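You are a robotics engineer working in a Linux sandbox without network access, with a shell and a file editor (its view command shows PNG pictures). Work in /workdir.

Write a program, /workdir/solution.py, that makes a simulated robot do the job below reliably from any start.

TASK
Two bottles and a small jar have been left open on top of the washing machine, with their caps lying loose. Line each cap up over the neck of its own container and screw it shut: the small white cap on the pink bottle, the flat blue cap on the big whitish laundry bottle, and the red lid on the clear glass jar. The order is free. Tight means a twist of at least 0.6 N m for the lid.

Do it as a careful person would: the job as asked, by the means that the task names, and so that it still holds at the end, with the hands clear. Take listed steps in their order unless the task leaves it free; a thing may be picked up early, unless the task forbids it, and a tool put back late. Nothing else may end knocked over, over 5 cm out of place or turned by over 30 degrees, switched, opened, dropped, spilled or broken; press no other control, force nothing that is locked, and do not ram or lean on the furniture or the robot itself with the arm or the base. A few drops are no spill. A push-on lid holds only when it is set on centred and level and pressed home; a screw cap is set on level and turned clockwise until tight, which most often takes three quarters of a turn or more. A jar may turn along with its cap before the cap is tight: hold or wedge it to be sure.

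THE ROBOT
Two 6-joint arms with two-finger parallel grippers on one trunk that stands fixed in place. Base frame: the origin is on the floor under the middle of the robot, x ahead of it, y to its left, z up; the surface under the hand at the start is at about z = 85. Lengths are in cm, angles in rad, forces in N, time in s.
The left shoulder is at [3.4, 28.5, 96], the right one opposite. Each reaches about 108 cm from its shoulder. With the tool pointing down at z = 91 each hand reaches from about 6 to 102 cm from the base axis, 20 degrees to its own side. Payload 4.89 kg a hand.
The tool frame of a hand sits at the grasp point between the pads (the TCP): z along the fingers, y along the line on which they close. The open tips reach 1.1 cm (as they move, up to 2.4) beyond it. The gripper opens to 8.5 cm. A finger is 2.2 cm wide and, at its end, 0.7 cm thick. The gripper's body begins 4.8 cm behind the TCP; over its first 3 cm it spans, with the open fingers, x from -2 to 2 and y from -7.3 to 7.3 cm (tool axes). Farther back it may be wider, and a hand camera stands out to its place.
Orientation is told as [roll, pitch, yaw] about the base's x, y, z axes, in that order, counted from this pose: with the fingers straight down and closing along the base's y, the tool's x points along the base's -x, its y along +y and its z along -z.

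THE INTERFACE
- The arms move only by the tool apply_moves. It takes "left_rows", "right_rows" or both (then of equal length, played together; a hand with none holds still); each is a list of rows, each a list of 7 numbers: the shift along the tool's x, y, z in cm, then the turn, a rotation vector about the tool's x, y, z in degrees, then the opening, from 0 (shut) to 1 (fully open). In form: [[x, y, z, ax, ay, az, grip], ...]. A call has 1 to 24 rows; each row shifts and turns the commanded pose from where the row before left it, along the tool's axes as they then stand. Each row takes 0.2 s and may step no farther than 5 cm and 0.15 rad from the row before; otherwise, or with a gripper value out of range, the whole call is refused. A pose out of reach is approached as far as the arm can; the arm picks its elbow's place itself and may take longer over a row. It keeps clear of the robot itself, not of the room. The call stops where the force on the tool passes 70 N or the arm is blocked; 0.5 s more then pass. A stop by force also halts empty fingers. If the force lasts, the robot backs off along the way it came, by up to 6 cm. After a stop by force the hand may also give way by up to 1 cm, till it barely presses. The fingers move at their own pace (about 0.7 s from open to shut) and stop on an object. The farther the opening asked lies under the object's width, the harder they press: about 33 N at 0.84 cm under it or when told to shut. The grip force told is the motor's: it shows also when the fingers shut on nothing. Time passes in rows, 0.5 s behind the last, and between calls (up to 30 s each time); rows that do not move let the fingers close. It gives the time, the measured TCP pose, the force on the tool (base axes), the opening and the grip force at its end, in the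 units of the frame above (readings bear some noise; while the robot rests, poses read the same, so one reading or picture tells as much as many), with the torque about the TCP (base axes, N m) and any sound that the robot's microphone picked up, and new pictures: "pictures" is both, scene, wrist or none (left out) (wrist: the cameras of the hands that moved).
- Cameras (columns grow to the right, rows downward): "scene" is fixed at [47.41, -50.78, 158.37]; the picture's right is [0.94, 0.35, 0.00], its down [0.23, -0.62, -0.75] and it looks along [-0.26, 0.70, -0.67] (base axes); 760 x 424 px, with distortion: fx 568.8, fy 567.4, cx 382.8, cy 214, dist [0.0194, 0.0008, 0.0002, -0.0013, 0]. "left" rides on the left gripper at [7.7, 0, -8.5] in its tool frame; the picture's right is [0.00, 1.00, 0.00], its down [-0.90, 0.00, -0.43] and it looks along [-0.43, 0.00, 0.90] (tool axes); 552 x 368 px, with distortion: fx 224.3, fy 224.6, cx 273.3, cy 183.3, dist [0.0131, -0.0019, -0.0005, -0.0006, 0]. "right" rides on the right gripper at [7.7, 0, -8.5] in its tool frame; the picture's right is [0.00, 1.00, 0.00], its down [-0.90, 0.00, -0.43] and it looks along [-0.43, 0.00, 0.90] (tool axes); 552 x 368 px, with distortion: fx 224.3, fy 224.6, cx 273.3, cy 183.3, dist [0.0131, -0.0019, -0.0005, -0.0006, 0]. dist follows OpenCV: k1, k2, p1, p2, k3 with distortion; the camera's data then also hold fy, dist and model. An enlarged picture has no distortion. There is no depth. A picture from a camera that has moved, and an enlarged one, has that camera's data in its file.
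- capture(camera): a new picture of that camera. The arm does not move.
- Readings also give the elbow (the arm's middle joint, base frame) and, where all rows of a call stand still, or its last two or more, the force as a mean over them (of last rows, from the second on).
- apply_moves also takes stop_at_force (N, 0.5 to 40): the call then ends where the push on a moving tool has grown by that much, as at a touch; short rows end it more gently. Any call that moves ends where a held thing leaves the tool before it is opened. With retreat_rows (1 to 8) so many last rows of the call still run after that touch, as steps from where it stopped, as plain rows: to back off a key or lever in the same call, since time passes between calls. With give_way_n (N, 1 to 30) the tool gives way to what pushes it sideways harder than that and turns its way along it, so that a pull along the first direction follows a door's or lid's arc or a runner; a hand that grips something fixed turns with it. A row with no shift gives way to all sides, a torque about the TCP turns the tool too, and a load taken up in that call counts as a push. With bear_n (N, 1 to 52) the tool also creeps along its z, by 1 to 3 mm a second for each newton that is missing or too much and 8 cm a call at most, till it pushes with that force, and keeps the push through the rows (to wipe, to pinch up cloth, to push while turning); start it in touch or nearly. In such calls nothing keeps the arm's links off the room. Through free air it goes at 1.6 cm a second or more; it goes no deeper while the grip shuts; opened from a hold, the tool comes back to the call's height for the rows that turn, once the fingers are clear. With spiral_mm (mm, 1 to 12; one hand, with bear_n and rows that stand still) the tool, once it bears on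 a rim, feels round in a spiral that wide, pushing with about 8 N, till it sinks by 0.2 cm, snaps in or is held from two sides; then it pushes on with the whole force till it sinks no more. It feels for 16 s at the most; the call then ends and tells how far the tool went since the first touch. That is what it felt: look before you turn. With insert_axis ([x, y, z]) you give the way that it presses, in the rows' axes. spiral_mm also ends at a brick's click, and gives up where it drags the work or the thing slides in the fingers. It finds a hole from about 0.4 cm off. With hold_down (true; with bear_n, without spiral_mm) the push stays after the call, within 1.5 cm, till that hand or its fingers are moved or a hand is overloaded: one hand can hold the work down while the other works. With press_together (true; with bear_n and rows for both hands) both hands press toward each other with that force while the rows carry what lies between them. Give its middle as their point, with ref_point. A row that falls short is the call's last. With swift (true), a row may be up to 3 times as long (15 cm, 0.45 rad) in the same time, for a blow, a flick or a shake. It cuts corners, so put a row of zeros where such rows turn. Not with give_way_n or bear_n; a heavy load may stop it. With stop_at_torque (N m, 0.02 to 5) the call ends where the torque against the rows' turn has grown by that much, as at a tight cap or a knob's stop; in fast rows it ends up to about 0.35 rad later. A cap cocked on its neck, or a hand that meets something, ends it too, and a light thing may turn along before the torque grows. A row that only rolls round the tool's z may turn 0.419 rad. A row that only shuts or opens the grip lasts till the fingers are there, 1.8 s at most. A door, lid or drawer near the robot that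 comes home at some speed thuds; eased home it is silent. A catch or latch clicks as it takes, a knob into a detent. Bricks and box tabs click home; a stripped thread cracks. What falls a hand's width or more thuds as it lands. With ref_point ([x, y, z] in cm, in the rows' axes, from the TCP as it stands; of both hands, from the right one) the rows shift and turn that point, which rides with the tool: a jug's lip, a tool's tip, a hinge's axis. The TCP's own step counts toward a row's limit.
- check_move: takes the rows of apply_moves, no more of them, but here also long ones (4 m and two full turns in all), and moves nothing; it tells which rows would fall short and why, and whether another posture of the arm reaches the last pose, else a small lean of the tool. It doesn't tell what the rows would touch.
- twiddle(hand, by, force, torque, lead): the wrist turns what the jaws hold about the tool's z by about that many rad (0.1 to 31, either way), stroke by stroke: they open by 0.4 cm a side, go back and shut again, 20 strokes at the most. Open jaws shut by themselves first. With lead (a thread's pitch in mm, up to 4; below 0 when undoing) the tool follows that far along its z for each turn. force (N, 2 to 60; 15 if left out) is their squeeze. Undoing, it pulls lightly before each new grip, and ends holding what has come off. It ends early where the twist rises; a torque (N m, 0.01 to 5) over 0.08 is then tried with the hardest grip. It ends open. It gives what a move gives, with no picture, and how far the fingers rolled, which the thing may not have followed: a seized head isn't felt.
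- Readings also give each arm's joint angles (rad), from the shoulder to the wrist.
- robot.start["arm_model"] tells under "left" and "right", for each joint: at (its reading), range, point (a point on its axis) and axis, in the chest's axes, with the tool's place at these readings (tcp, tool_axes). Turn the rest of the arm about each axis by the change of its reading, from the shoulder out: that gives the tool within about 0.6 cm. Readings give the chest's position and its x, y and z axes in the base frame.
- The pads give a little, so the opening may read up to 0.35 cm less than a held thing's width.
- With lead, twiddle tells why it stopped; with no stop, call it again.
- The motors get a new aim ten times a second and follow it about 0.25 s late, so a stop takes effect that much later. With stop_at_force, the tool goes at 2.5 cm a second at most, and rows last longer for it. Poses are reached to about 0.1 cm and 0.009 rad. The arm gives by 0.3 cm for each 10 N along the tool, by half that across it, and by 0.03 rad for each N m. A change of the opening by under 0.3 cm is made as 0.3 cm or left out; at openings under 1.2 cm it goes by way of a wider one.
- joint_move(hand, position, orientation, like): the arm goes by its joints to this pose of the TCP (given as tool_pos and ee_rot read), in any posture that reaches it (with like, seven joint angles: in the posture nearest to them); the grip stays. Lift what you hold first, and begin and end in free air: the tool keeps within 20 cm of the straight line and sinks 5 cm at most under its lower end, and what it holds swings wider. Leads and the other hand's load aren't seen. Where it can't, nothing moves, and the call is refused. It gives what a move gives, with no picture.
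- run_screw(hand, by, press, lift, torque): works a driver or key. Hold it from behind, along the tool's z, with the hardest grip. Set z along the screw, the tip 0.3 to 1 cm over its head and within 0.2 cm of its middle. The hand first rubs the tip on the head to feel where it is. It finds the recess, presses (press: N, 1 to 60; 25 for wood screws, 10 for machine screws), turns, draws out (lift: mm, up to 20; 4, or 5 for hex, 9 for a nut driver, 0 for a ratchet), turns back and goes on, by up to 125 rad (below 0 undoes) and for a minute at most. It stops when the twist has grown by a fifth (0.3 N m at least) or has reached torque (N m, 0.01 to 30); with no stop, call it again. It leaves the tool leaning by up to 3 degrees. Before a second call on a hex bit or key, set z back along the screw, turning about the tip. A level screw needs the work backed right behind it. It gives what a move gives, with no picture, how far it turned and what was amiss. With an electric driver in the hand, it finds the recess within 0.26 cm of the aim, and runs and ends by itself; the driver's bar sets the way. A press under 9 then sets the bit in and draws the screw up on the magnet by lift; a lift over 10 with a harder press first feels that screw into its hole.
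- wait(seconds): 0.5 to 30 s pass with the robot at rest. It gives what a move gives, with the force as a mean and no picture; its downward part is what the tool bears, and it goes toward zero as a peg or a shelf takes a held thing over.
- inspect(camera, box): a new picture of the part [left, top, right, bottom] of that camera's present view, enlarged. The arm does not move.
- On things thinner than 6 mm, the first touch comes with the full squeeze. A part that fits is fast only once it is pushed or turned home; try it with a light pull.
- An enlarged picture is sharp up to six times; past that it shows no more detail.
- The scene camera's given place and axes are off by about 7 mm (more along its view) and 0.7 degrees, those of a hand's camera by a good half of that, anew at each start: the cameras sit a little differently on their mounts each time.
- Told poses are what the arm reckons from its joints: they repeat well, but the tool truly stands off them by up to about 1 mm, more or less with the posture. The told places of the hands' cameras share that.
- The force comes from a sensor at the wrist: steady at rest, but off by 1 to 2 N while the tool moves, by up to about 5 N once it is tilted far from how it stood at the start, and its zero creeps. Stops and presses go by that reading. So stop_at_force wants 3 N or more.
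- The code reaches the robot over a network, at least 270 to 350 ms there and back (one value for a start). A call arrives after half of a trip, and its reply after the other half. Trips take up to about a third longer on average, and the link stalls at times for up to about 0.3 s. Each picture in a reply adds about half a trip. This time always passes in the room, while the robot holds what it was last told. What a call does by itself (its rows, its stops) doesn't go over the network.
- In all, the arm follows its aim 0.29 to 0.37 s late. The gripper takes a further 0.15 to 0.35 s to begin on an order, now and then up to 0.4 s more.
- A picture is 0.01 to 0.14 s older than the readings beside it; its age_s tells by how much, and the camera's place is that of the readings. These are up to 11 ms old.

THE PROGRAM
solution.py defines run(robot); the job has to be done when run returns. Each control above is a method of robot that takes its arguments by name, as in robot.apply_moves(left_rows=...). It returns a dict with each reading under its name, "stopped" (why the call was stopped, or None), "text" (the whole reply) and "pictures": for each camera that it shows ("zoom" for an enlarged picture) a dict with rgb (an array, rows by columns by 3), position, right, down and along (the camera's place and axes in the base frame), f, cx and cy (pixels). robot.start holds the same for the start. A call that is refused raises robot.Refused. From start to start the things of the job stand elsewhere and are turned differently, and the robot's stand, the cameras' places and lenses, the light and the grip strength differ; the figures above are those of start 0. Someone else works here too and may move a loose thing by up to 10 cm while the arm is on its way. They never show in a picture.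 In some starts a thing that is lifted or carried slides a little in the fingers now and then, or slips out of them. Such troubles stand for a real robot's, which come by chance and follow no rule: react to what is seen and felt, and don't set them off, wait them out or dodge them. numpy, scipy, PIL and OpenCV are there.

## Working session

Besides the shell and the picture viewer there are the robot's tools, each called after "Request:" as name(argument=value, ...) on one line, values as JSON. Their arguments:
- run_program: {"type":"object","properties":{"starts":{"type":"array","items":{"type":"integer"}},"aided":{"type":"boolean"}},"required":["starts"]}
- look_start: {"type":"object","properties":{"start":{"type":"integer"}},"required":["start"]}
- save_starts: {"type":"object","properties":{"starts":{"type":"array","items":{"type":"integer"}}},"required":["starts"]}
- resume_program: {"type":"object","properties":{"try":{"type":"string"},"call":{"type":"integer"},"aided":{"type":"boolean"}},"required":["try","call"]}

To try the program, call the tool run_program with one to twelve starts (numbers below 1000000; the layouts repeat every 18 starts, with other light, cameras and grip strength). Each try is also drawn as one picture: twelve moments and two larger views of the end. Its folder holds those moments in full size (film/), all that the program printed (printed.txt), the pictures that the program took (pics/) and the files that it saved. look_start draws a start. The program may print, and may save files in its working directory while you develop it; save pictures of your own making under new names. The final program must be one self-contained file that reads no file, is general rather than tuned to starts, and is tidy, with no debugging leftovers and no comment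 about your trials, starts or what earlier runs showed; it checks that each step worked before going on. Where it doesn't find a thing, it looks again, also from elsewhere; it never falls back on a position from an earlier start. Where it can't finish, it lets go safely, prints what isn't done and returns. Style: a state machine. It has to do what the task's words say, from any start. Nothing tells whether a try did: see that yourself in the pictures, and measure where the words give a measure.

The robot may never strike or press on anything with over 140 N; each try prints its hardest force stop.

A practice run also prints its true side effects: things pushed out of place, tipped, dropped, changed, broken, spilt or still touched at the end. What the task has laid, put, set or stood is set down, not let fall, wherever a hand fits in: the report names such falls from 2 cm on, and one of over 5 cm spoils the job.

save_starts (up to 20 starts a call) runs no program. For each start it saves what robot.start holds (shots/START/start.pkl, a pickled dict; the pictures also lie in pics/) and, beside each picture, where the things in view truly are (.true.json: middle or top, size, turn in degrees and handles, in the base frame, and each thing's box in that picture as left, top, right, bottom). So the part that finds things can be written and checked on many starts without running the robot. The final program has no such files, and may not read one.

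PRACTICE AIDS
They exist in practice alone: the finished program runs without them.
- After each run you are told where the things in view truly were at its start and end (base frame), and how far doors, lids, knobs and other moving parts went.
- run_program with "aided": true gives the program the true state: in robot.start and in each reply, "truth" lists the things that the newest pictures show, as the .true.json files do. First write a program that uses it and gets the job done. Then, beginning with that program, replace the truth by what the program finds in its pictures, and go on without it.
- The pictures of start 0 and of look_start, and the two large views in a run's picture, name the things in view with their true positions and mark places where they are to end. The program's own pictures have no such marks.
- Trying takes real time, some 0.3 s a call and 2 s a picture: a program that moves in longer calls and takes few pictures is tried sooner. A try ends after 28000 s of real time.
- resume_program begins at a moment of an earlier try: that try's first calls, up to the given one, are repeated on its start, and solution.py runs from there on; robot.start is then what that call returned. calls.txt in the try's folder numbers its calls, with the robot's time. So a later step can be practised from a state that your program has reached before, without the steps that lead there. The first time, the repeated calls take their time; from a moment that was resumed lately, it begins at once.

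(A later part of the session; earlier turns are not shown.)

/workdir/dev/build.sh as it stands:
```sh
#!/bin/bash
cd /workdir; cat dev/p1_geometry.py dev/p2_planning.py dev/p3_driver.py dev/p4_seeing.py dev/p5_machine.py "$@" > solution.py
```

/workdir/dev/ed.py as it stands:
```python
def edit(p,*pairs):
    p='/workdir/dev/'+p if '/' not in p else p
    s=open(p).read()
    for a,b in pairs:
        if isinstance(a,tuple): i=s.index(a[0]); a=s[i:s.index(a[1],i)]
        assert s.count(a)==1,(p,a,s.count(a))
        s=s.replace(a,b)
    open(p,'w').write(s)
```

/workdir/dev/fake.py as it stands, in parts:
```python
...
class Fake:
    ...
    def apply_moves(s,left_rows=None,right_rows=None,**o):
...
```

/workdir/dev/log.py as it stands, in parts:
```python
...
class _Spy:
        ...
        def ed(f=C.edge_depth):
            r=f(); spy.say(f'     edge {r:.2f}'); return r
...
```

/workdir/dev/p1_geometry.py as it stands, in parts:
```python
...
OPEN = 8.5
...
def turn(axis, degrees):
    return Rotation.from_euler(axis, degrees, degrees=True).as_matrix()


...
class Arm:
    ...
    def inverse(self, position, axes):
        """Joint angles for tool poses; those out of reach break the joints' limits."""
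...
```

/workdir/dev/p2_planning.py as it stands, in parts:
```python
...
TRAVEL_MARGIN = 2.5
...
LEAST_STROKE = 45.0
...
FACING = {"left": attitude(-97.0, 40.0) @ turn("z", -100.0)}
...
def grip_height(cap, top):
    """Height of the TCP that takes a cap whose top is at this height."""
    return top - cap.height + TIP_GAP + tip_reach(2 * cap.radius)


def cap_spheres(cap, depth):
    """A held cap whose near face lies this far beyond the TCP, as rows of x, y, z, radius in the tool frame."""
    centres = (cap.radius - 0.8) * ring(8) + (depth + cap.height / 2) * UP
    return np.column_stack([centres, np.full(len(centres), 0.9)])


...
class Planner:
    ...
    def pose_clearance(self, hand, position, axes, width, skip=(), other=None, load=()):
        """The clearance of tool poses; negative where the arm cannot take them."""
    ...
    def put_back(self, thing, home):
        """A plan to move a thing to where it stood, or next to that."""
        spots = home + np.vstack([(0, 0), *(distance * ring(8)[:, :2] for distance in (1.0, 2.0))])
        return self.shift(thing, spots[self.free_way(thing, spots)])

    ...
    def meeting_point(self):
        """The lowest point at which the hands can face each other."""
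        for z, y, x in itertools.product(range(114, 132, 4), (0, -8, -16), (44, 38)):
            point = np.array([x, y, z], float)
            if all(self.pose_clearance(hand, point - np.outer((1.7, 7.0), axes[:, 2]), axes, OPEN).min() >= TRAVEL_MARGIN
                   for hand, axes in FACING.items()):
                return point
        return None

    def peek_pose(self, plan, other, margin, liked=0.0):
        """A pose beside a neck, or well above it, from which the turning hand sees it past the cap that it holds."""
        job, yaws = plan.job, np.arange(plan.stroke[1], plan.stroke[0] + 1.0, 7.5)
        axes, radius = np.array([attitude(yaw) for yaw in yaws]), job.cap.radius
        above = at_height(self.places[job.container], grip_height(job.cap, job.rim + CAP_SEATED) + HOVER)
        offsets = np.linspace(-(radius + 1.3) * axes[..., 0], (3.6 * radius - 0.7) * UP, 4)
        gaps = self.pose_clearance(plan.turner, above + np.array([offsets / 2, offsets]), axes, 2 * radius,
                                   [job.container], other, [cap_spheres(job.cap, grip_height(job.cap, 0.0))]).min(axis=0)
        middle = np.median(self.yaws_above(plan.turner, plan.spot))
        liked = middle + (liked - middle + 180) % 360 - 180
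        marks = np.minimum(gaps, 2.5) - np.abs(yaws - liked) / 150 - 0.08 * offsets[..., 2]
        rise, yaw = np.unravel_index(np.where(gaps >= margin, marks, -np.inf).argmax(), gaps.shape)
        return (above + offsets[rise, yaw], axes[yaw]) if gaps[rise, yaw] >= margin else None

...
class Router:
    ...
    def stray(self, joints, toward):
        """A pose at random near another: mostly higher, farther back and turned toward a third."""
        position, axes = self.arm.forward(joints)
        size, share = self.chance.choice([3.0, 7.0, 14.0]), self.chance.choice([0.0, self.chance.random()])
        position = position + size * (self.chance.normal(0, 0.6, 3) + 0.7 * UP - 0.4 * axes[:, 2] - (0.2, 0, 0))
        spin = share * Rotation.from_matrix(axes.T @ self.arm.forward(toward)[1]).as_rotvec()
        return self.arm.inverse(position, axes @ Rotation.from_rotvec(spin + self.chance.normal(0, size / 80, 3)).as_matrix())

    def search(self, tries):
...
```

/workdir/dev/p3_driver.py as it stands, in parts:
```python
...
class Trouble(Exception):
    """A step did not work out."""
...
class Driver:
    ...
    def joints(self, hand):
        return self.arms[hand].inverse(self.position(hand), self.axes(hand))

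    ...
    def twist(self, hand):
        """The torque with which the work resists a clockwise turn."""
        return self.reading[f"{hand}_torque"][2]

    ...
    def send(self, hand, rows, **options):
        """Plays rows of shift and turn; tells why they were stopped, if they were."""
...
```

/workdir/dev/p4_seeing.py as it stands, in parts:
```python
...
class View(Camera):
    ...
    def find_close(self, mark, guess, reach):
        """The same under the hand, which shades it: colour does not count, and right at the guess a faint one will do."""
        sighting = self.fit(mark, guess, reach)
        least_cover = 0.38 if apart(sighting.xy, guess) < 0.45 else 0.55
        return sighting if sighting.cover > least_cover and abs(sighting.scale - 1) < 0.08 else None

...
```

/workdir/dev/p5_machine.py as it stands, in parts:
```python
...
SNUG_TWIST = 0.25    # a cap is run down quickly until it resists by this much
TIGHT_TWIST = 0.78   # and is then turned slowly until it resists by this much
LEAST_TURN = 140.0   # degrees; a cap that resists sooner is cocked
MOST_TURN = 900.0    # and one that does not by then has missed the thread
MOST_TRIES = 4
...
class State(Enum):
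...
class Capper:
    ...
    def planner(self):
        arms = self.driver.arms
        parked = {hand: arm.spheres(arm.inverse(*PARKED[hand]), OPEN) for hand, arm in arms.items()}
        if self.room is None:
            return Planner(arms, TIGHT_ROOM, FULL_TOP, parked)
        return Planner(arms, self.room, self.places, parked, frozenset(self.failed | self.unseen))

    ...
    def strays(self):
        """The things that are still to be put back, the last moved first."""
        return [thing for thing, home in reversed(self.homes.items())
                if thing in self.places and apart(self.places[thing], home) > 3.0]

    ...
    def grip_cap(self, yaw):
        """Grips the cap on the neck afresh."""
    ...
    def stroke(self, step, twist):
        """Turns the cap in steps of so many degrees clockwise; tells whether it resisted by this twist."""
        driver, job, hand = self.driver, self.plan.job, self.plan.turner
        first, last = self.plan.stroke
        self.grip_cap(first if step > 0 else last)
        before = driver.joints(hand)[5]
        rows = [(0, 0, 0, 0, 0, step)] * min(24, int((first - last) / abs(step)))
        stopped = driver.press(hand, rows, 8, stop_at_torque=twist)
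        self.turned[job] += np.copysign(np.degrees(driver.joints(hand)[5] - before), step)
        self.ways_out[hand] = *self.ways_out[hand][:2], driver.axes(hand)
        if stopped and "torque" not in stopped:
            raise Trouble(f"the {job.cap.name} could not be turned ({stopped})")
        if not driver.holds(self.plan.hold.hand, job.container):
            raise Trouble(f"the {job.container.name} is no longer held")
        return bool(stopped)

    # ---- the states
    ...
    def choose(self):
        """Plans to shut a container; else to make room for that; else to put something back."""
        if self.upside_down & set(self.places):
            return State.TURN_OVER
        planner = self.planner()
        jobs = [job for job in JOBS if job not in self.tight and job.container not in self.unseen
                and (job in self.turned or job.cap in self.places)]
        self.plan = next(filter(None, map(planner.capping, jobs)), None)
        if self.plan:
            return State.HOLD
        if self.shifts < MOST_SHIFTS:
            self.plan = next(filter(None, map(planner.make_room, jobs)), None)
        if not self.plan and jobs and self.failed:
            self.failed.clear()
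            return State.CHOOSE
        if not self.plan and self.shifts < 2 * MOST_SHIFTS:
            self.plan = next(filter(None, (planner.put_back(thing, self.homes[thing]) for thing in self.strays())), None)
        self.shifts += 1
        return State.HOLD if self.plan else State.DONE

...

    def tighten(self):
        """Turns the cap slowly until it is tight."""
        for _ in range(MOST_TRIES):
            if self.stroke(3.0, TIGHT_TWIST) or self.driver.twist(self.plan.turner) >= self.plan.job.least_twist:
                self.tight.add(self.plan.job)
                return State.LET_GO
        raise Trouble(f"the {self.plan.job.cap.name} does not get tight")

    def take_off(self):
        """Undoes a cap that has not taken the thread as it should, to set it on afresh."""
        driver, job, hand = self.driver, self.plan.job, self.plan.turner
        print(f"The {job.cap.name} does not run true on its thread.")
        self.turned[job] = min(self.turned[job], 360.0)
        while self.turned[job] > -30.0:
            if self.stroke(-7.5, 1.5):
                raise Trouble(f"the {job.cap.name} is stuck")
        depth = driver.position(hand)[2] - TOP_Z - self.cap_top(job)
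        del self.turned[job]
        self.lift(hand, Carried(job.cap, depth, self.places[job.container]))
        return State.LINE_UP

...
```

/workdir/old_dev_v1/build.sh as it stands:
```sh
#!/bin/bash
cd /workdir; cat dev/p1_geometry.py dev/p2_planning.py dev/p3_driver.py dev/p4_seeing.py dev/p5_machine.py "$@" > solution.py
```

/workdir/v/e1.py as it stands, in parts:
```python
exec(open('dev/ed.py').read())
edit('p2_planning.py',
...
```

```bash
cd /workdir; python - <<'E'
exec(open('dev/ed.py').read())
edit('p2_planning.py',
("""            if all(self.pose_clearance(hand, point - np.outer((1.7, 7.0), axes[:, 2]), axes, OPEN).min() >= TRAVEL_MARGIN
                   for hand, axes in FACING.items()):
                return point
""","""            gaps = [self.pose_clearance(hand, point - np.outer((1.7, 7.0), axes[:, 2]), axes, OPEN)
                    for hand, axes in FACING.items()]
            if np.min(gaps) >= TRAVEL_MARGIN:
                return point
"""),
("""        gaps = self.pose_clearance(plan.turner, above + np.array([offsets / 2, offsets]), axes, 2 * radius,
                                   [job.container], other, [cap_spheres(job.cap, grip_height(job.cap, 0.0))]).min(axis=0)
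""","""        load = [cap_spheres(job.cap, grip_height(job.cap, 0.0))]
        gaps = self.pose_clearance(plan.turner, above + np.array([offsets / 2, offsets]), axes, 2 * radius,
                                   [job.container], other, load).min(axis=0)
"""),
("""        return self.arm.inverse(position, axes @ Rotation.from_rotvec(spin + self.chance.normal(0, size / 80, 3)).as_matrix())
""","""        spin += self.chance.normal(0, size / 80, 3)
        return self.arm.inverse(position, axes @ Rotation.from_rotvec(spin).as_matrix())
"""))
edit('p4_seeing.py',
('"""The same under the hand, which shades it: colour does not count, and right at the guess a faint one will do."""',
 '"""The same in the hand\'s shade: colour does not count, and right at the guess a faint one will do."""'))
edit('p5_machine.py',
("""            self.plan = next(filter(None, (planner.put_back(thing, self.homes[thing]) for thing in self.strays())), None)
""","""            plans = (planner.put_back(thing, self.homes[thing]) for thing in self.strays())
            self.plan = next(filter(None, plans), None)
"""),
("""        for _ in range(MOST_TRIES):
            if self.stroke(3.0, TIGHT_TWIST) or self.driver.twist(self.plan.turner) >= self.plan.job.least_twist:
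                self.tight.add(self.plan.job)
                return State.LET_GO
        raise Trouble(f"the {self.plan.job.cap.name} does not get tight")
""","""        job = self.plan.job
        for _ in range(MOST_TRIES):
            if self.stroke(3.0, TIGHT_TWIST) or self.driver.twist(self.plan.turner) >= job.least_twist:
                print(f"The {job.cap.name} is tight after {self.turned[job]:.0f} degrees.")
                self.tight.add(job)
                return State.LET_GO
        raise Trouble(f"the {job.cap.name} does not get tight")
"""))
E
dev/build.sh dev/log.py; grep -h -A3 "^TIGHTEN" runs/02[34]_*/log.txt | head -20; grep -h "stop_at_torque': 0.78" runs/02[34]_*/log.txt | cut -c1-230
```

```text
TIGHTEN
  #112 t=185.4 l n=1  p=[53.35, 1.37, 106.11] yaw=66 F=[0.3, 0.2, -0.3] T=[-0.03, 0.04, 0.01] w=5.63
  #113 t=188.4 l n=10  p=[53.36, 1.29, 106.02] yaw=135 F=[0.3, 0.0, -0.1] T=[0.0, 0.05, 0.0] w=5.63
  #114 t=190.9 l n=1  p=[53.38, 1.32, 106.09] yaw=135 F=[2.0, 1.7, 2.1] T=[0.17, 0.0, 0.0] w=4.32
--
TIGHTEN
  #186 t=340.7 r n=1  p=[47.11, 28.74, 101.18] yaw=138 F=[-0.2, -0.1, 0.0] T=[0.02, -0.05, 0.0] w=4.45
  #187 t=343.9 r n=11  p=[47.05, 28.78, 101.18] yaw=-142 F=[-0.1, 0.3, -0.2] T=[-0.04, -0.03, 0.01] w=4.45
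  #188 t=345.7 r n=1  p=[47.03, 28.8, 101.19] yaw=-142 F=[-0.1, 0.6, 0.0] T=[0.0, 0.02, 0.01] w=3.17
--
TIGHTEN
  #292 t=541.1 r n=1  p=[48.01, 14.39, 92.33] yaw=129 F=[-1.1, 0.8, -0.6] T=[-0.11, -0.15, 0.02] w=6.59
  #293 t=542.5 r n=2  p=[48.04, 14.31, 92.39] yaw=143 F=[-0.5, 0.3, -0.7] T=[-0.05, -0.06, 0.0] w=6.59
  #294 t=545.1 r n=1  p=[48.05, 14.33, 92.4] yaw=143 F=[-0.1, 0.5, -0.7] T=[-0.04, -0.04, 0.01] w=5.38
--
TIGHTEN
  #117 t=180.3 l n=1  p=[50.54, -5.65, 106.08] yaw=58 F=[0.0, 0.4, -0.3] T=[-0.03, 0.0, -0.01] w=5.6
  #118 t=183.2 l n=10  p=[50.59, -5.6, 106.07] yaw=127 F=[-0.2, 0.1, -0.4] T=[0.02, -0.03, 0.0] w=5.6
  #119 t=185.5 l n=1  p=[50.57, -5.62, 106.09] yaw=127 F=[-0.6, -0.4, -0.5] T=[0.01, -0.03, 0.02] w=4.35
--
  #115 t=192.9 l n=24 {'bear_n': 8, 'stop_at_torque': 0.78} p=[53.39, 1.29, 106.09] yaw=126 F=[0.3, -0.1, 1.2] T=[0.09, 0.06, -0.1] w=4.32 STOP stopped in row 5 (left hand): the torque grew by the amount asked; the
  #189 t=348.1 r n=24 {'bear_n': 8, 'stop_at_torque': 0.78} p=[47.06, 28.68, 101.15] yaw=-154 F=[0.5, 0.1, -0.4] T=[0.0, -0.07, -0.17] w=3.17 STOP stopped in row 6 (right hand): the torque grew by the amount asked; th
  #295 t=548.8 r n=20 {'bear_n': 8, 'stop_at_torque': 0.78} p=[48.02, 14.31, 92.37] yaw=124 F=[-1.6, 0.1, 1.3] T=[-0.1, -0.07, 0.04] w=5.38 STOP stopped in row 9 (right hand): the torque grew by the amount asked; th
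  #120 t=188.1 l n=24 {'bear_n': 8, 'stop_at_torque': 0.78} p=[50.59, -5.64, 106.09] yaw=117 F=[-0.3, 0.6, -0.6] T=[-0.04, -0.01, 0.0] w=4.35 STOP stopped in row 5 (left hand): the torque grew by the amount asked; the
  #190 t=324.6 r n=24 {'bear_n': 8, 'stop_at_torque': 0.78} p=[48.88, 7.57, 101.2] yaw=-169 F=[0.3, -0.4, 1.2] T=[-0.03, 0.09, 0.16] w=3.15 STOP stopped in row 5 (right hand): the torque grew by the amount asked; th
  #429 t=755.5 r n=20 {'bear_n': 8, 'stop_at_torque': 0.78} p=[52.81, 1.19, 92.33] yaw=80 F=[0.0, -0.5, 0.0] T=[-0.01, 0.09, 0.02] w=5.36 STOP stopped in row 8 (right hand): the torque grew by the amount asked; th
  #107 t=167.6 l n=24 {'bear_n': 8, 'stop_at_torque': 0.78} p=[50.86, -4.01, 106.01] yaw=125 F=[-0.4, 0.4, 0.9] T=[0.04, -0.06, -0.15] w=4.36 STOP stopped in row 5 (left hand): the torque grew by the amount asked; the
  #192 t=331.2 r n=20 {'bear_n': 8, 'stop_at_torque': 0.78} p=[46.99, 19.8, 101.14] yaw=150 F=[0.7, 1.4, 0.0] T=[0.02, 0.15, -0.22] w=3.12 STOP stopped in row 10 (right hand): the torque grew by the amount asked; t
  #367 t=619.5 r n=20 {'bear_n': 8, 'stop_at_torque': 0.78} p=[47.22, 6.72, 92.41] yaw=87 F=[0.2, 1.5, 1.0] T=[-0.06, 0.02, -0.46] w=5.43 STOP stopped in row 8 (right hand): the torque grew by the amount asked; th
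  #103 t=163.0 l n=24 {'bear_n': 8, 'stop_at_torque': 0.78} p=[52.93, 4.08, 106.03] yaw=133 F=[-0.3, 0.3, 0.1] T=[-0.04, 0.0, -0.03] w=4.31 STOP stopped in row 5 (left hand): the torque grew by the amount asked; the
  #234 t=424.3 r n=24 {'bear_n': 8, 'stop_at_torque': 0.78} p=[47.05, 31.71, 101.18] yaw=-164 F=[-2.2, -0.1, 0.4] T=[-0.01, 0.0, -0.36] w=3.12 STOP stopped in row 10 (right hand): the torque grew by the amount asked; t
  #363 t=667.8 r n=20 {'bear_n': 8, 'stop_at_torque': 0.78} p=[54.47, 19.62, 92.34] yaw=49 F=[-1.7, -1.5, 1.3] T=[-0.05, -0.13, -0.55] w=5.37 STOP stopped in row 9 (right hand): the torque grew by the amount asked; th
  #104 t=160.1 r n=24 {'bear_n': 8, 'stop_at_torque': 0.78} p=[51.06, -5.98, 106.11] yaw=179 F=[-0.2, 0.4, -0.4] T=[-0.06, -0.05, -0.02] w=4.32 STOP stopped in row 4 (right hand): the torque grew by the amount asked; th
  #172 t=305.4 r n=24 {'bear_n': 8, 'stop_at_torque': 0.78} p=[42.73, 29.67, 101.17] yaw=-162 F=[-0.1, 0.6, 0.9] T=[-0.08, -0.08, 0.0] w=3.07 STOP stopped in row 8 (right hand): the torque grew by the amount asked; th
  #243 t=443.8 r n=20 {'bear_n': 8, 'stop_at_torque': 0.78} p=[46.48, 7.53, 92.42] yaw=41 F=[0.5, 0.7, 1.7] T=[-0.19, -0.1, -0.37] w=5.41 STOP stopped in row 9 (right hand): the torque grew by the amount asked; th
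  #116 t=178.2 r n=24 {'bear_n': 8, 'stop_at_torque': 0.78} p=[50.01, -0.69, 106.04] yaw=-174 F=[-0.1, -0.9, 0.8] T=[0.05, -0.03, 0.01] w=4.32 STOP stopped in row 5 (right hand): the torque grew by the amount asked; th
  #185 t=321.3 r n=24 {'bear_n': 8, 'stop_at_torque': 0.78} p=[47.3, 21.75, 101.15] yaw=-175 F=[0.3, -0.6, 1.5] T=[0.01, -0.01, -0.07] w=3.09 STOP stopped in row 10 (right hand): the torque grew by the amount asked; t
  #314 t=568.5 r n=20 {'bear_n': 8, 'stop_at_torque': 0.78} p=[46.47, 12.73, 92.34] yaw=43 F=[-0.1, 0.4, 1.5] T=[0.02, -0.05, 0.06] w=5.41 STOP stopped in row 8 (right hand): the torque grew by the amount asked; th
  #114 t=172.2 r n=24 {'bear_n': 8, 'stop_at_torque': 0.78} p=[49.66, -2.05, 106.12] yaw=-174 F=[-1.6, 0.2, 0.8] T=[-0.04, -0.12, -0.04] w=4.32 STOP stopped in row 4 (right hand): the torque grew by the amount asked; th
  #175 t=298.1 l n=24 {'bear_n': 8, 'stop_at_torque': 0.78} p=[50.04, 20.0, 101.11] yaw=144 F=[-0.2, 0.5, -0.1] T=[-0.07, -0.04, 0.04] w=3.08 STOP stopped in row 6 (left hand): the torque grew by the amount asked; the
  #316 t=552.1 r n=20 {'bear_n': 8, 'stop_at_torque': 0.78} p=[35.27, 8.6, 92.37] yaw=104 F=[-1.6, 3.0, 0.7] T=[0.14, -0.11, -0.42] w=5.36 STOP stopped in row 8 (right hand): the torque grew by the amount asked; th
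  #146 t=232.8 l n=24 {'bear_n': 8, 'stop_at_torque': 0.78} p=[49.47, -5.86, 106.06] yaw=119 F=[-0.4, 0.6, 1.5] T=[-0.02, 0.06, -0.01] w=4.32 STOP stopped in row 4 (left hand): the torque grew by the amount asked; the
  #350 t=627.8 l n=24 {'bear_n': 8, 'stop_at_torque': 0.78} p=[48.15, 29.09, 101.17] yaw=153 F=[0.1, -0.9, 0.8] T=[0.07, 0.01, -0.12] w=3.17 STOP stopped in row 6 (left hand): the torque grew by the amount asked; the
  #569 t=1057.0 l n=20 {'bear_n': 8, 'stop_at_torque': 0.78} p=[51.14, 15.03, 92.42] yaw=-32 F=[0.0, -1.1, 1.4] T=[0.13, -0.07, 0.24] w=5.4 STOP stopped in row 8 (left hand): the torque grew by the amount asked; the
  #113 t=169.8 l n=24 {'bear_n': 8, 'stop_at_torque': 0.78} p=[53.3, -1.75, 106.08] yaw=125 F=[0.1, 0.4, 0.4] T=[-0.01, 0.08, -0.03] w=4.27 STOP stopped in row 5 (left hand): the torque grew by the amount asked; the
  #235 t=402.9 l n=24 {'bear_n': 8, 'stop_at_torque': 0.78} p=[33.82, 26.0, 101.2] yaw=144 F=[0.5, -0.4, 0.7] T=[0.11, 0.07, -0.03] w=3.11 STOP stopped in row 6 (left hand): the torque grew by the amount asked; the
  #326 t=583.8 r n=20 {'bear_n': 8, 'stop_at_torque': 0.78} p=[44.72, 16.37, 92.38] yaw=34 F=[-0.7, -2.1, -0.2] T=[0.19, -0.02, -0.23] w=5.42 STOP stopped in row 9 (right hand): the torque grew by the amount asked; th
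  #108 t=165.3 l n=24 {'bear_n': 8, 'stop_at_torque': 0.78} p=[50.37, 8.54, 106.07] yaw=134 F=[-0.5, 0.5, 0.2] T=[-0.03, 0.01, -0.02] w=4.31 STOP stopped in row 4 (left hand): the torque grew by the amount asked; the
  #194 t=332.1 r n=20 {'bear_n': 8, 'stop_at_torque': 0.78} p=[49.59, 15.68, 101.17] yaw=176 F=[0.2, 0.8, 0.8] T=[-0.02, 0.07, -0.06] w=3.13 STOP stopped in row 5 (right hand): the torque grew by the amount asked; th
  #333 t=595.0 r n=20 {'bear_n': 8, 'stop_at_torque': 0.78} p=[45.98, 11.74, 92.3] yaw=39 F=[0.4, -0.7, 3.8] T=[-0.08, 0.06, -0.15] w=5.39 STOP stopped in row 10 (right hand): the torque grew by the amount asked; t
  #109 t=171.1 l n=24 {'bear_n': 8, 'stop_at_torque': 0.78} p=[52.24, 2.36, 106.05] yaw=125 F=[-0.6, -0.3, 0.8] T=[0.09, -0.03, -0.09] w=4.33 STOP stopped in row 5 (left hand): the torque grew by the amount asked; the
  #191 t=340.6 r n=20 {'bear_n': 8, 'stop_at_torque': 0.78} p=[45.48, 23.29, 101.14] yaw=45 F=[0.2, 0.6, 0.6] T=[-0.12, -0.03, -0.13] w=3.13 STOP stopped in row 6 (right hand): the torque grew by the amount asked; th
  #271 t=498.4 r n=20 {'bear_n': 8, 'stop_at_torque': 0.78} p=[49.69, 9.35, 92.38] yaw=58 F=[0.8, 2.2, 0.0] T=[-0.27, 0.0, -0.11] w=5.4 STOP stopped in row 8 (right hand): the torque grew by the amount asked; th
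```

```bash
cd /workdir; grep -l "#363 t=667.8" runs/02[34]_*/log.txt; f=$(grep -l "#363 t=667.8" runs/02[34]_*/log.txt); grep -n -B22 -A30 "#363 t=667.8" $f | cut -c1-260; ls $(dirname $f); grep -n "^ *36[0-5]\b" $(dirname $f)/calls.txt | cut -c1-300
```

```text
runs/023_start30/log.txt
612-  #348 t=634.5 r n=9  p=[54.6, 19.56, 92.61] yaw=68 F=[-0.2, -0.8, 0.1] T=[0.11, -0.03, -0.02] w=6.64
613-  #349 t=635.6 r n=1  p=[54.53, 19.67, 92.47] yaw=67 F=[-0.2, 0.1, 0.4] T=[-0.01, -0.02, -0.02] w=6.64
614-  #350 t=637.9 r n=1  p=[54.56, 19.64, 92.48] yaw=67 F=[0.1, -0.2, 0.7] T=[0.01, -0.03, 0.0] w=5.37
615-  #351 t=640.4 r n=8 {'bear_n': 8, 'stop_at_torque': 0.25} p=[54.55, 19.69, 92.41] yaw=8 F=[-1.0, -2.3, 6.0] T=[0.07, 0.04, 0.05] w=5.37
616-     truth red [54.6, 19.6, 90.8] yaw 90.0 tilt 0
617-   turned 180
618-RUN_DOWN
619-  #352 t=642.5 r n=1  p=[54.54, 19.69, 92.41] yaw=7 F=[0.1, -0.7, 0.0] T=[0.12, 0.0, 0.0] w=6.6
620-  #353 t=645.3 r n=9  p=[54.57, 19.65, 92.52] yaw=67 F=[-0.5, -0.4, 0.0] T=[0.05, -0.07, 0.0] w=6.6
621-  #354 t=647.7 r n=1  p=[54.57, 19.65, 92.53] yaw=67 F=[-0.3, -0.5, 0.2] T=[0.06, -0.05, 0.0] w=5.37
622-  #355 t=650.3 r n=8 {'bear_n': 8, 'stop_at_torque': 0.25} p=[54.56, 19.66, 92.45] yaw=8 F=[-1.2, -1.4, 7.7] T=[0.08, -0.15, 0.05] w=5.37
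623-   turned 239
624-RUN_DOWN
625-  #356 t=652.3 r n=1  p=[54.54, 19.66, 92.45] yaw=8 F=[-0.9, -0.6, 0.2] T=[0.09, -0.12, -0.01] w=6.69
626-  #357 t=655.1 r n=9  p=[54.49, 19.63, 92.4] yaw=67 F=[-0.6, -0.5, 0.4] T=[0.07, -0.08, -0.01] w=6.69
627-  #358 t=657.3 r n=1  p=[54.53, 19.62, 92.43] yaw=67 F=[0.0, -0.6, 0.4] T=[0.04, -0.1, -0.01] w=5.43
628-  #359 t=659.0 r n=8 {'bear_n': 8, 'stop_at_torque': 0.25} p=[54.53, 19.62, 92.41] yaw=52 F=[-0.5, -1.1, 0.9] T=[0.14, -0.11, -0.35] w=5.43 STOP stopped in row 4 (right hand): the torque grew by the amount asked; th
629-   turned 254
630-TIGHTEN
631-  #360 t=660.6 r n=1  p=[54.53, 19.62, 92.41] yaw=53 F=[-1.0, -0.6, 0.2] T=[0.09, -0.13, 0.0] w=6.64
632-  #361 t=662.0 r n=2  p=[54.56, 19.62, 92.29] yaw=67 F=[-1.0, -0.7, 0.1] T=[0.09, -0.15, 0.0] w=6.64
633-  #362 t=664.1 r n=1  p=[54.54, 19.62, 92.37] yaw=67 F=[-0.8, -0.8, 0.6] T=[0.08, -0.09, 0.0] w=5.37
634:  #363 t=667.8 r n=20 {'bear_n': 8, 'stop_at_torque': 0.78} p=[54.47, 19.62, 92.34] yaw=49 F=[-1.7, -1.5, 1.3] T=[-0.05, -0.13, -0.55] w=5.37 STOP stopped in row 9 (right hand): the torque grew by the amount asked; th
635-   turned 273
636-LET_GO
637-  #364 t=669.4 r n=1  p=[54.57, 19.67, 92.37] yaw=50 F=[-0.2, -0.5, 0.5] T=[0.05, -0.05, -0.02] w=6.64
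638-     truth jar [54.4, 19.6, 88.0] yaw -98.0 tilt 0
639-     truth red [54.4, 19.6, 90.7] yaw -5.0 tilt 0
640-  #365 t=671.0 r n=3  p=[54.53, 19.64, 95.32] yaw=49 F=[-0.6, -0.5, -0.2] T=[0.08, -0.09, -0.02] w=6.64
641-  #366 t=673.1 r n=5  p=[57.2, 10.7, 105.84] yaw=39 F=[-0.8, -0.9, 0.4] T=[0.09, -0.1, 0.0] w=6.64
642-  #367 t=677.9 r n=18  p=[35.77, -29.94, 121.85] yaw=35 F=[-1.3, -1.3, 0.3] T=[0.15, -0.18, 0.01] w=6.64
643-  #368 t=679.5 r n=1  p=[35.84, -29.85, 121.85] yaw=35 F=[-1.7, -1.4, 0.8] T=[0.14, -0.22, 0.01] w=8.51
644-  #369 t=681.3 l n=1  p=[55.12, 20.06, 87.5] yaw=36 F=[-1.4, -0.2, -1.4] T=[-0.09, 0.05, 0.11] w=8.51
645-  #370 t=683.7 l n=7  p=[60.93, 24.41, 90.67] yaw=37 F=[-1.5, -1.5, -1.2] T=[0.0, -0.01, -0.02] w=8.51
646-  #371 t=687.3 l n=9  p=[60.59, 27.61, 92.3] yaw=-24 F=[-0.5, -0.3, -0.9] T=[0.0, -0.01, 0.01] w=8.51
647-  #372 t=689.5 l n=6  p=[56.97, 28.68, 95.12] yaw=-58 F=[-0.8, -0.5, -1.0] T=[0.07, -0.11, 0.0] w=8.51
648-  #373 t=690.9 l n=2  p=[54.95, 24.88, 97.42] yaw=-58 F=[-0.3, -0.8, -1.3] T=[0.1, -0.01, -0.01] w=8.51
649-  #374 t=694.3 l n=12  p=[39.92, 26.06, 127.97] yaw=-60 F=[-0.3, -0.6, -1.4] T=[0.07, -0.06, 0.01] w=8.51
650-SURVEY
651-  #375 capture {'camera': 'right'}
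652-  #376 inspect {'camera': 'right', 'box': [330, 51, 405, 127]}
653-     find r=1.55 h=15.13 guess=[ 30.75 -19.75] -> [ 30.95 -19.59] cover=0.13 scale=1.000 NO
654-  #377 inspect {'camera': 'right', 'box': [466, 143, 528, 205]}
655-     find r=1.55 h=15.13 guess=[27.75  9.  ] -> [27.74  8.59] cover=0.12 scale=1.012 NO
656-  #378 inspect {'camera': 'right', 'box': [242, 200, 304, 262]}
657-     find r=2.9 h=6.00 guess=[75.12 -2.81] -> [74.91 -2.93] cover=0.90 scale=1.024 ok
658-  #379 capture {'camera': 'left'}
659-  #380 inspect {'camera': 'left', 'box': [242, 221, 304, 283]}
660-     find r=2.15 h=20.08 guess=[53.11  4.  ] -> [53.09  4.  ] cover=0.98 scale=1.009 ok
661-  #381 inspect {'camera': 'left', 'box': [299, 71, 361, 133]}
662-     find r=1.55 h=15.13 guess=[46.96 31.64] -> [46.96 31.64] cover=0.82 scale=1.000 ok
663-  #382 inspect {'camera': 'left', 'box': [284, 131, 346, 193]}
664-     find r=2.67 h=6.38 guess=[54.54 19.65] -> [54.4  19.68] cover=0.89 scale=1.002 ok
calls.txt
film
film.png
log.txt
pics
printed.txt
solution.py
360:360 660.6 s apply_moves
361:361 662.0 s apply_moves
362:362 664.1 s apply_moves
363:363 667.8 s apply_moves
364:364 669.4 s apply_moves
365:365 671.0 s apply_moves
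```

```bash
cd /workdir; cat > solution.py <<'E'
import numpy as np
def run(robot):
    def tr(r):
        o={}
        for t in r.get('truth') or []:
            if t['name']=='blend jar' or t['name']=='lid' and max(t['size'])>5: o[t['name']]=(t['yaw'],t['centre'][2])
        return o
    def go(rows,**k):
        r=robot.apply_moves(right_rows=rows,**k)
        print(round(np.degrees(r['right_ee_rot'][2]),1),r['right_torque'][2],r['left_torque'],r['right_grip_width'],tr(r),r['stopped'])
        return r
    go([[0,0,0,0,0,0,0.78]],pictures='wrist')
    go([[0,0,0,0,0,-5,0.78]]*3,pictures='wrist')
    go([[0,0,0,0,0,0,0]],pictures='wrist')
    for i in range(22):
        r=go([[0,0,0,0,0,1.0,0],[0,0,0,0,0,0,0]],pictures='wrist')
        if r['right_torque'][2]>1.15: break
    go([[0,0,0,0,0,0,0.78]],pictures='wrist')
E
```

```text
(no output)
```

Request:
resume_program(try="023_start30", call=363, aided=true)

```text
start 30: the program ran to its end; ended at 685 s after 10 calls; force stops 0; side effects: blend jar is still touched; picture: runs/025_start30/film.png
truly, at the start (base frame, cm): polish remover bottle middle [47.0, 31.7, 92.4], turned 117.0 degrees; laundry liquid bottle middle [53.1, 4.0, 94.9], turned 179.0 degrees; blend jar middle [57.1, 19.7, 88.0], turned -94.0 degrees; hand towel middle [66.5, 63.3, 115.2], its own corners [[56.1, 62.0, 103.3], [77.0, 61.3, 104.3], [75.9, 65.2, 103.7], [55.6, 63.9, 104.8]], 8% lying open; stain soak bottle middle [71.7, -17.8, 139.7], turned -82.0 degrees; lid middle [33.9, -5.0, 85.6], turned -90.0 degrees; wash powder box middle [72.9, 17.9, 140.5], turned -89.0 degrees; wash powder box middle [72.9, -0.6, 140.5], turned -89.0 degrees; lid middle [34.9, 8.0, 85.8], turned -90.0 degrees; lid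 middle [34.9, 23.0, 85.8], turned -90.0 degrees
truly, at the end (base frame, cm): polish remover bottle middle [47.1, 31.6, 92.4], turned 117.0 degrees; laundry liquid bottle middle [53.1, 4.0, 94.9], turned 177.0 degrees; blend jar middle [54.5, 19.6, 88.0], turned -99.0 degrees; lid middle [54.5, 19.6, 90.7], turned -7.0 degrees; lid middle [47.1, 31.6, 99.4], turned -83.0 degrees; lid middle [53.1, 4.0, 104.4], turned 10.0 degrees; washing machine soap drawer middle [38.7, 35.5, 77.0], slid to 0.0 (shut 0.0, open 20.0); washing machine program dial middle [29.6, 17.5, 77.6], turned to 0.0 degrees (shut 0.0, open 315.0); dosing cup middle [75.0, -3.0, 88.0], turned -90.0 degrees
truly, parts that move: washing machine program dial turns from 0 (shut) to 315 (open) degrees: 0 at the start, 0 to 0 on the way, 0 at the end; tumble dryer water tank slides from 0 (shut) to 200 (open) mm: 0 at the start, 0 to 0 on the way, 0 at the end; washing machine soap drawer slides from 0 (shut) to 200 (open) mm: 0 at the start, 0 to 0 on the way, 0 at the end; washing machine door turns from 0 (shut) to 130 (open) degrees: 0 at the start, 0 to 0 on the way, 0 at the end; tumble dryer program dial turns from 0 (shut) to 315 (open) degrees: 0 at the start, 0 to 0 on the way, 0 at the end
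49.8 -0.02 [-0.05, 0.06, 0.08] 6.64 {'blend jar': (-98.0, 88.0), 'lid': (-5.0, 90.7)} None
65.0 -0.02 [-0.03, 0.02, 0.1] 6.64 {'blend jar': (-98.0, 88.0), 'lid': (-5.0, 90.7)} None
65.0 -0.01 [-0.02, 0.04, 0.05] 5.39 {'blend jar': (-98.0, 88.0), 'lid': (-5.0, 90.7)} None
64.5 0.25 [0.03, 0.04, -0.21] 5.39 {'blend jar': (-99.0, 88.0), 'lid': (-6.0, 90.7)} None
63.9 0.52 [0.02, 0.09, -0.49] 5.39 {'blend jar': (-99.0, 88.0), 'lid': (-6.0, 90.7)} None
62.9 0.59 [0.05, 0.09, -0.54] 5.39 {'blend jar': (-99.0, 88.0), 'lid': (-7.0, 90.7)} None
62.3 0.83 [-0.08, 0.03, -0.74] 5.39 {'blend jar': (-100.0, 88.0), 'lid': (-8.0, 90.7)} None
61.6 1.05 [0.05, 0.01, -0.98] 5.39 {'blend jar': (-101.0, 88.0), 'lid': (-9.0, 90.7)} None
61.2 1.16 [0.05, 0.01, -1.04] 5.39 {'blend jar': (-101.0, 88.0), 'lid': (-9.0, 90.7)} None
59.1 -0.01 [0.02, 0.03, 0.01] 6.71 {'blend jar': (-99.0, 88.0), 'lid': (-7.0, 90.7)} None
```

```bash
cd /workdir; cat > solution.py <<'E'
import numpy as np
def run(robot):
    def tr(r):
        o={}
        for t in r.get('truth') or []:
            if t['name']=='blend jar' or t['name']=='lid' and max(t['size'])>5: o[t['name']]=t['yaw']
        return o.get('lid',0)-o.get('blend jar',0)
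    def go(rows,**k):
        r=robot.apply_moves(right_rows=rows,**k)
        print(round(np.degrees(r['right_ee_rot'][2]),1),r['right_torque'][2],tr(r) if k else '',r['stopped'] or '',end=' | ')
        return r
    for i in range(12): go([[0,0,0,0,0,-1.0 if i<4 else -4.0,0]],pictures='wrist')
    print('\nforward')
    for i in range(40):
        r=go([[0,0,0,0,0,2.0 if i<14 else 1.0,0]],pictures='wrist')
        if r['right_torque'][2]>1.3: break
    go([[0,0,0,0,0,0,0.78]],pictures='wrist')
E
```

```text
(no output)
```

Request:
resume_program(try="023_start30", call=363, aided=true)

```text
start 30: the program ran to its end; ended at 732 s after 46 calls; force stops 0; side effects: blend jar is still touched; picture: runs/026_start30/film.png
truly, at the start (base frame, cm): polish remover bottle middle [47.0, 31.7, 92.4], turned 117.0 degrees; laundry liquid bottle middle [53.1, 4.0, 94.9], turned 179.0 degrees; blend jar middle [57.1, 19.7, 88.0], turned -94.0 degrees; hand towel middle [66.5, 63.3, 115.2], its own corners [[56.1, 62.0, 103.3], [77.0, 61.3, 104.3], [75.9, 65.2, 103.7], [55.6, 63.9, 104.8]], 8% lying open; stain soak bottle middle [71.7, -17.8, 139.7], turned -82.0 degrees; lid middle [33.9, -5.0, 85.6], turned -90.0 degrees; wash powder box middle [72.9, 17.9, 140.5], turned -89.0 degrees; wash powder box middle [72.9, -0.6, 140.5], turned -89.0 degrees; lid middle [34.9, 8.0, 85.8], turned -90.0 degrees; lid middle [34.9, 23.0, 85.8], turned -90.0 degrees
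truly, at the end (base frame, cm): polish remover bottle middle [47.1, 31.6, 92.4], turned 117.0 degrees; laundry liquid bottle middle [53.1, 4.0, 94.9], turned 177.0 degrees; blend jar middle [54.5, 19.6, 88.0], turned -100.0 degrees; lid middle [54.6, 19.6, 90.7], turned -8.0 degrees; lid middle [53.1, 4.0, 104.4], turned 10.0 degrees
49.9 -0.56 95.0  | 51.0 -0.57 96.0  | 52.2 -0.56 97.0  | 53.2 -0.55 98.0  | 57.1 -0.49 102.0  | 61.2 -0.39 106.0  | 65.3 -0.3 110.0  | 69.4 -0.2 114.0  | 73.8 -0.11 119.0  | 78.0 -0.07 123.0  | 81.6 -0.08 127.0  | 85.8 -0.07 131.0  | 
forward
84.4 0.05 130.0  | 82.1 0.05 128.0  | 80.1 0.05 126.0  | 78.2 0.04 124.0  | 76.0 0.05 122.0  | 74.1 0.06 120.0  | 72.3 0.11 118.0  | 70.5 0.13 117.0  | 68.2 0.19 114.0  | 66.6 0.22 113.0  | 64.5 0.26 111.0  | 62.6 0.29 109.0  | 60.6 0.34 107.0  | 58.7 0.38 105.0  | 57.5 0.41 104.0  | 56.8 0.41 103.0  | 55.9 0.43 102.0  | 54.6 0.46 101.0  | 54.1 0.47 100.0  | 52.9 0.5 99.0  | 51.8 0.51 98.0  | 50.8 0.52 97.0  | 50.2 0.52 96.0  | 49.1 0.53 95.0  | 48.1 0.53 94.0  | 47.0 0.52 93.0  | 45.9 0.52 92.0  | 45.1 0.67 92.0  | 44.7 0.86 92.0  | 44.0 1.0 92.0  | 43.2 1.2 92.0  | 42.1 1.18 92.0  | 41.5 1.34 92.0  | 39.0 0.01 92.0  |
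```

```bash
cd /workdir; cat runs/026_start30/printed.txt
```

```text
49.9 -0.56 95.0  | 51.0 -0.57 96.0  | 52.2 -0.56 97.0  | 53.2 -0.55 98.0  | 57.1 -0.49 102.0  | 61.2 -0.39 106.0  | 65.3 -0.3 110.0  | 69.4 -0.2 114.0  | 73.8 -0.11 119.0  | 78.0 -0.07 123.0  | 81.6 -0.08 127.0  | 85.8 -0.07 131.0  | 
forward
84.4 0.05 130.0  | 82.1 0.05 128.0  | 80.1 0.05 126.0  | 78.2 0.04 124.0  | 76.0 0.05 122.0  | 74.1 0.06 120.0  | 72.3 0.11 118.0  | 70.5 0.13 117.0  | 68.2 0.19 114.0  | 66.6 0.22 113.0  | 64.5 0.26 111.0  | 62.6 0.29 109.0  | 60.6 0.34 107.0  | 58.7 0.38 105.0  | 57.5 0.41 104.0  | 56.8 0.41 103.0  | 55.9 0.43 102.0  | 54.6 0.46 101.0  | 54.1 0.47 100.0  | 52.9 0.5 99.0  | 51.8 0.51 98.0  | 50.8 0.52 97.0  | 50.2 0.52 96.0  | 49.1 0.53 95.0  | 48.1 0.53 94.0  | 47.0 0.52 93.0  | 45.9 0.52 92.0  | 45.1 0.67 92.0  | 44.7 0.86 92.0  | 44.0 1.0 92.0  | 43.2 1.2 92.0  | 42.1 1.18 92.0  | 41.5 1.34 92.0  | 39.0 0.01 92.0  | 
```

```bash
cd /workdir; python - <<'E'
exec(open('dev/ed.py').read())
edit('p5_machine.py',
("""TIGHT_TWIST = 0.78   # and is then turned slowly until it resists by this much
""","""TIGHT_TWIST = 0.78   # and is then turned in small steps until it resists by this much
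SMALL_STEP = 1.5     # degrees
"""),
("""        self.turned[job] += np.copysign(np.degrees(driver.joints(hand)[5] - before), step)
        self.ways_out[hand] = *self.ways_out[hand][:2], driver.axes(hand)
""","""        self.turned[job] += np.copysign(np.degrees(driver.joints(hand)[5] - before), step)
        self.check_turn(stopped)
        return bool(stopped)

    def check_turn(self, stopped):
        driver, job, hand = self.driver, self.plan.job, self.plan.turner
        self.ways_out[hand] = *self.ways_out[hand][:2], driver.axes(hand)
"""),
("""            raise Trouble(f"the {job.container.name} is no longer held")
        return bool(stopped)
""","""            raise Trouble(f"the {job.container.name} is no longer held")
"""),
(("    def tighten(self):","    def take_off(self):"),
'''    def tighten(self):
        """Turns the cap in small steps until the resting wrist bears the twist of a tight cap."""
        driver, job, hand = self.driver, self.plan.job, self.plan.turner
        for _ in range(MOST_TRIES):
            self.grip_cap(self.plan.stroke[0])
            firm_steps = 0
            for _ in range(int(LEAST_STROKE / SMALL_STEP)):
                self.check_turn(driver.send(hand, [(0, 0, 0, 0, 0, SMALL_STEP)]))
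                firm_steps += driver.twist(hand) >= job.least_twist
                if driver.twist(hand) >= TIGHT_TWIST or firm_steps >= 8:
                    print(f"The {job.cap.name} is tight, at {driver.twist(hand):.2f} N m.")
                    self.tight.add(job)
                    return State.LET_GO
        raise Trouble(f"the {job.cap.name} does not get tight")

'''))
E
grep -n -i "torque" dev/fake.py | cut -c1-220
```

```text
17:            r[h+'_tool_pos']=s.pos[h].copy(); r[h+'_ee_rot']=Rotation.from_matrix(s.R[h]@FINGERS_DOWN).as_euler('xyz'); r[h+'_grip_width']=round(s.w[h],2); r[h+'_torque']=[0,0,0]; r[h+'_contact_force']=[0,0,0]
37:            if t in s.on and 'stop_at_torque' in o:
39:                if (s.turn[t]-250)*0.04>o['stop_at_torque']: return s.reply('the torque grew')
```

```bash
cd /workdir; sed -n 1,75p dev/fake.py | cut -c1-260
```

```text
"""kinematic stand-in for the robot, to exercise planning and the state machine"""
import pickle,sys,json,time,glob,types
src=''.join(open(f'dev/{n}.py').read() for n in ('p1_geometry','p2_planning','p3_driver','p4_seeing','p5_machine'))
exec(src)
exec('NM='+open('dev/t2.py').read().split('NM=')[1].split("if __name__")[0])
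np.set_printoptions(precision=1,suppress=True,linewidth=200)
class Fake:
    class Refused(Exception): pass
    def __init__(s,st,P,corner):
        s.start={k:v for k,v in st.items()}; s.P=dict(P); s.room=Room(corner); s.t=0; s.calls=0; s.pics=0
        s.pos={h:np.array(st[h+'_tool_pos']) for h in HANDS}; s.R={h:Rotation.from_euler('xyz',st[h+'_ee_rot']).as_matrix()@FINGERS_DOWN for h in HANDS}
        s.w={h:8.5 for h in HANDS}; s.held={h:None for h in HANDS}; s.z={t:0. for t in P}; s.turn={}; s.on={}
        s.arms={h:Arm(h,st) for h in HANDS}; s.worst=(9,None); s.far={t:0 for t in P}
    def reply(s,stop=None):
        r={'stopped':stop,'time':s.t,'text':''}
        for h in HANDS:
            r[h+'_tool_pos']=s.pos[h].copy(); r[h+'_ee_rot']=Rotation.from_matrix(s.R[h]@FINGERS_DOWN).as_euler('xyz'); r[h+'_grip_width']=round(s.w[h],2); r[h+'_torque']=[0,0,0]; r[h+'_contact_force']=[0,0,0]
        return r
    def apply_moves(s,left_rows=None,right_rows=None,**o):
        h='left' if left_rows else 'right'; s.calls+=1; s.t+=0.9; s.C.driver.sunk[h]=0
        for row in left_rows or right_rows:
            s.t+=0.2; d=s.R[h]@row[:3]; assert np.linalg.norm(d)<=5
            assert np.linalg.norm(row[3:6])<=(24 if row[3]==row[4]==0 else 8.6),row
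            t=s.held[h]; job=next((j for j in JOBS if j.cap==t),None)
            if job and apart(s.P[t],s.P[job.container])<2 and 'stop_at_force' in o:
                seat=apart(s.P[t],s.P[job.container])<0.3; lim=job.rim+(CAP_SEATED-t.height)*seat
                if s.z[t]+d[2]<lim:
                    if seat: s.on[t]=job
                    s.pos[h]=s.pos[h]+(lim-s.z[t])*UP; s.z[t]=lim; return s.reply('the force changed')
            if job and s.z[t]+d[2]<0 and 'stop_at_force' in o:
                s.pos[h]=s.pos[h]-s.z[t]*UP; s.z[t]=0; return s.reply('the force changed')
            s.pos[h]=s.pos[h]+d; s.R[h]=s.R[h]@Rotation.from_rotvec(row[3:6],degrees=True).as_matrix()
            if t: 
                s.P[t]=s.P[t]+d[:2]; s.z[t]+=d[2]
                for c,j in s.on.items():
                    if j.container==t: s.P[c]=s.P[t]
            if t in s.on and 'stop_at_torque' in o:
                s.turn[t]=s.turn.get(t,0)+row[5]
                if (s.turn[t]-250)*0.04>o['stop_at_torque']: return s.reply('the torque grew')
            if row[6]==0:
                if not t:
                    near=[q for q in s.P if apart(s.P[q],s.pos[h][:2])<2.0 and 0<s.pos[h][2]-TOP_Z-s.z[q]<q.height+1.5]
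                    t=s.held[h]=max(near,key=lambda q:s.z[q]) if near else None
                s.w[h]=2*t.radius-.1 if t else 0
            else: s.held[h]=None; s.w[h]=row[6]*8.5
            j=s.arms[h].inverse(s.pos[h],s.R[h]); b=s.arms[h].spheres(j,s.w[h]); g=OTHER[h]
            skip=[q for q in s.P if apart(s.P[q],s.pos[h][:2])<9.5 and (s.z[q]>0.1 or q in s.skip()) or s.z[q]>0.1]
            gap=min(Planner(s.arms,s.room,s.P,{}).gaps(b,skip).min(),arm_gaps(b,s.arms[g].spheres(s.arms[g].inverse(s.pos[g],s.R[g]),s.w[g])).min()+0.7)
            if not s.arms[h].allows(j): gap=min(gap,0.111)
            if gap<s.worst[0]: s.worst=(round(float(gap),2),s.where())+((h,s.pos[h].round(0),int(Planner(s.arms,s.room,s.P,{}).gaps(b,skip).argmin()),round(float(Planner(s.arms,s.room,{},{}).gaps(b).min()),1),s.C.room is None,s.calls) if gap<0.5 else ())
        return s.reply()
_route=Planner.route
def route(self,*a):
    t=time.time(); r=_route(self,*a)
    if r is None or time.time()-t>3:
        pickle.dump((self.room.corner,self.room.doubt,{t.name:xy for t,xy in self.places.items()},a,CUR[0]),open(f'v/routes/{CUR[1]}_{CUR[0]}_{time.time()%1000:.0f}_{r is not None}.pkl','wb'))
    return r
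Planner.route=route; CUR=['',0]
def trial(st,P,corner,verbose=False):
    F=Fake(st,P,corner); C=F.C=Capper(F); log=[]; pr=C.driver.press
    def press(h,*a,**k):
        r=pr(h,*a,**k); C.driver.sunk[h]=0; return r
    C.driver.press=press
    F.skip=lambda:[C.plan.hold.thing,C.plan.job and C.plan.job.cap] if C.plan else []
    F.where=lambda:C.cur
    E=C.eyes; rng=np.random.default_rng(1)
    def thing_of(mark):
        for t in F.P:
            if t.mark.circles[0][0]==mark.circles[0][0] and t.mark.least==mark.least and abs(t.mark.height+F.z[t]-mark.height)<1: return t
    def visible(hand,t,mark):
        eye=E.camera(hand).position; L=np.linspace(eye,at_height(F.P[t],mark.height),40)[3:]
        skip=[q for q in F.P if apart(F.P[q],F.P[t])<.5 or F.z[q]>.5]
        return Planner(F.arms,F.room,F.P,{}).gaps((L,np.zeros(len(L))),skip,C.driver.body(OTHER[hand])).min()>(0.3*mark.radii[0] if mark.height>2 else 0)
    def sighting(hand,mark,guess,reach):
        t=thing_of(mark)
```

```bash
cd /workdir; python - <<'E'
exec(open('dev/ed.py').read())
edit('fake.py',
("r[h+'_torque']=[0,0,0];","r[h+'_torque']=[0,0,max(0,(s.turn.get(s.held[h],0)-250)*0.04)];"),
("""            if t in s.on and 'stop_at_torque' in o:
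""","""            if t in s.on and (row[5]==1.5 or 'stop_at_torque' in o):
"""),
("*0.04>o['stop_at_torque']","*0.04>o.get('stop_at_torque',9)"))
E
OMP_NUM_THREADS=1 python3 dev/fake.py 0 1 2>&1 | cut -c1-300; dev/build.sh dev/log.py
```

```text
The blue cap is tight, at 0.80 N m.
The white cap is tight, at 0.80 N m.
The red lid is tight, at 0.80 N m.
0 3 t=450 calls=191 pics=84 worst=(1.13, 'hold') off=0.1 cpu=22 cal5365445 n=5
The blue cap is tight, at 0.80 N m.
The white cap is tight, at 0.80 N m.
The red lid is tight, at 0.80 N m.
1 3 t=451 calls=191 pics=86 worst=(1.19, 'tighten') off=0.0 cpu=16 cal4354546 n=5
```

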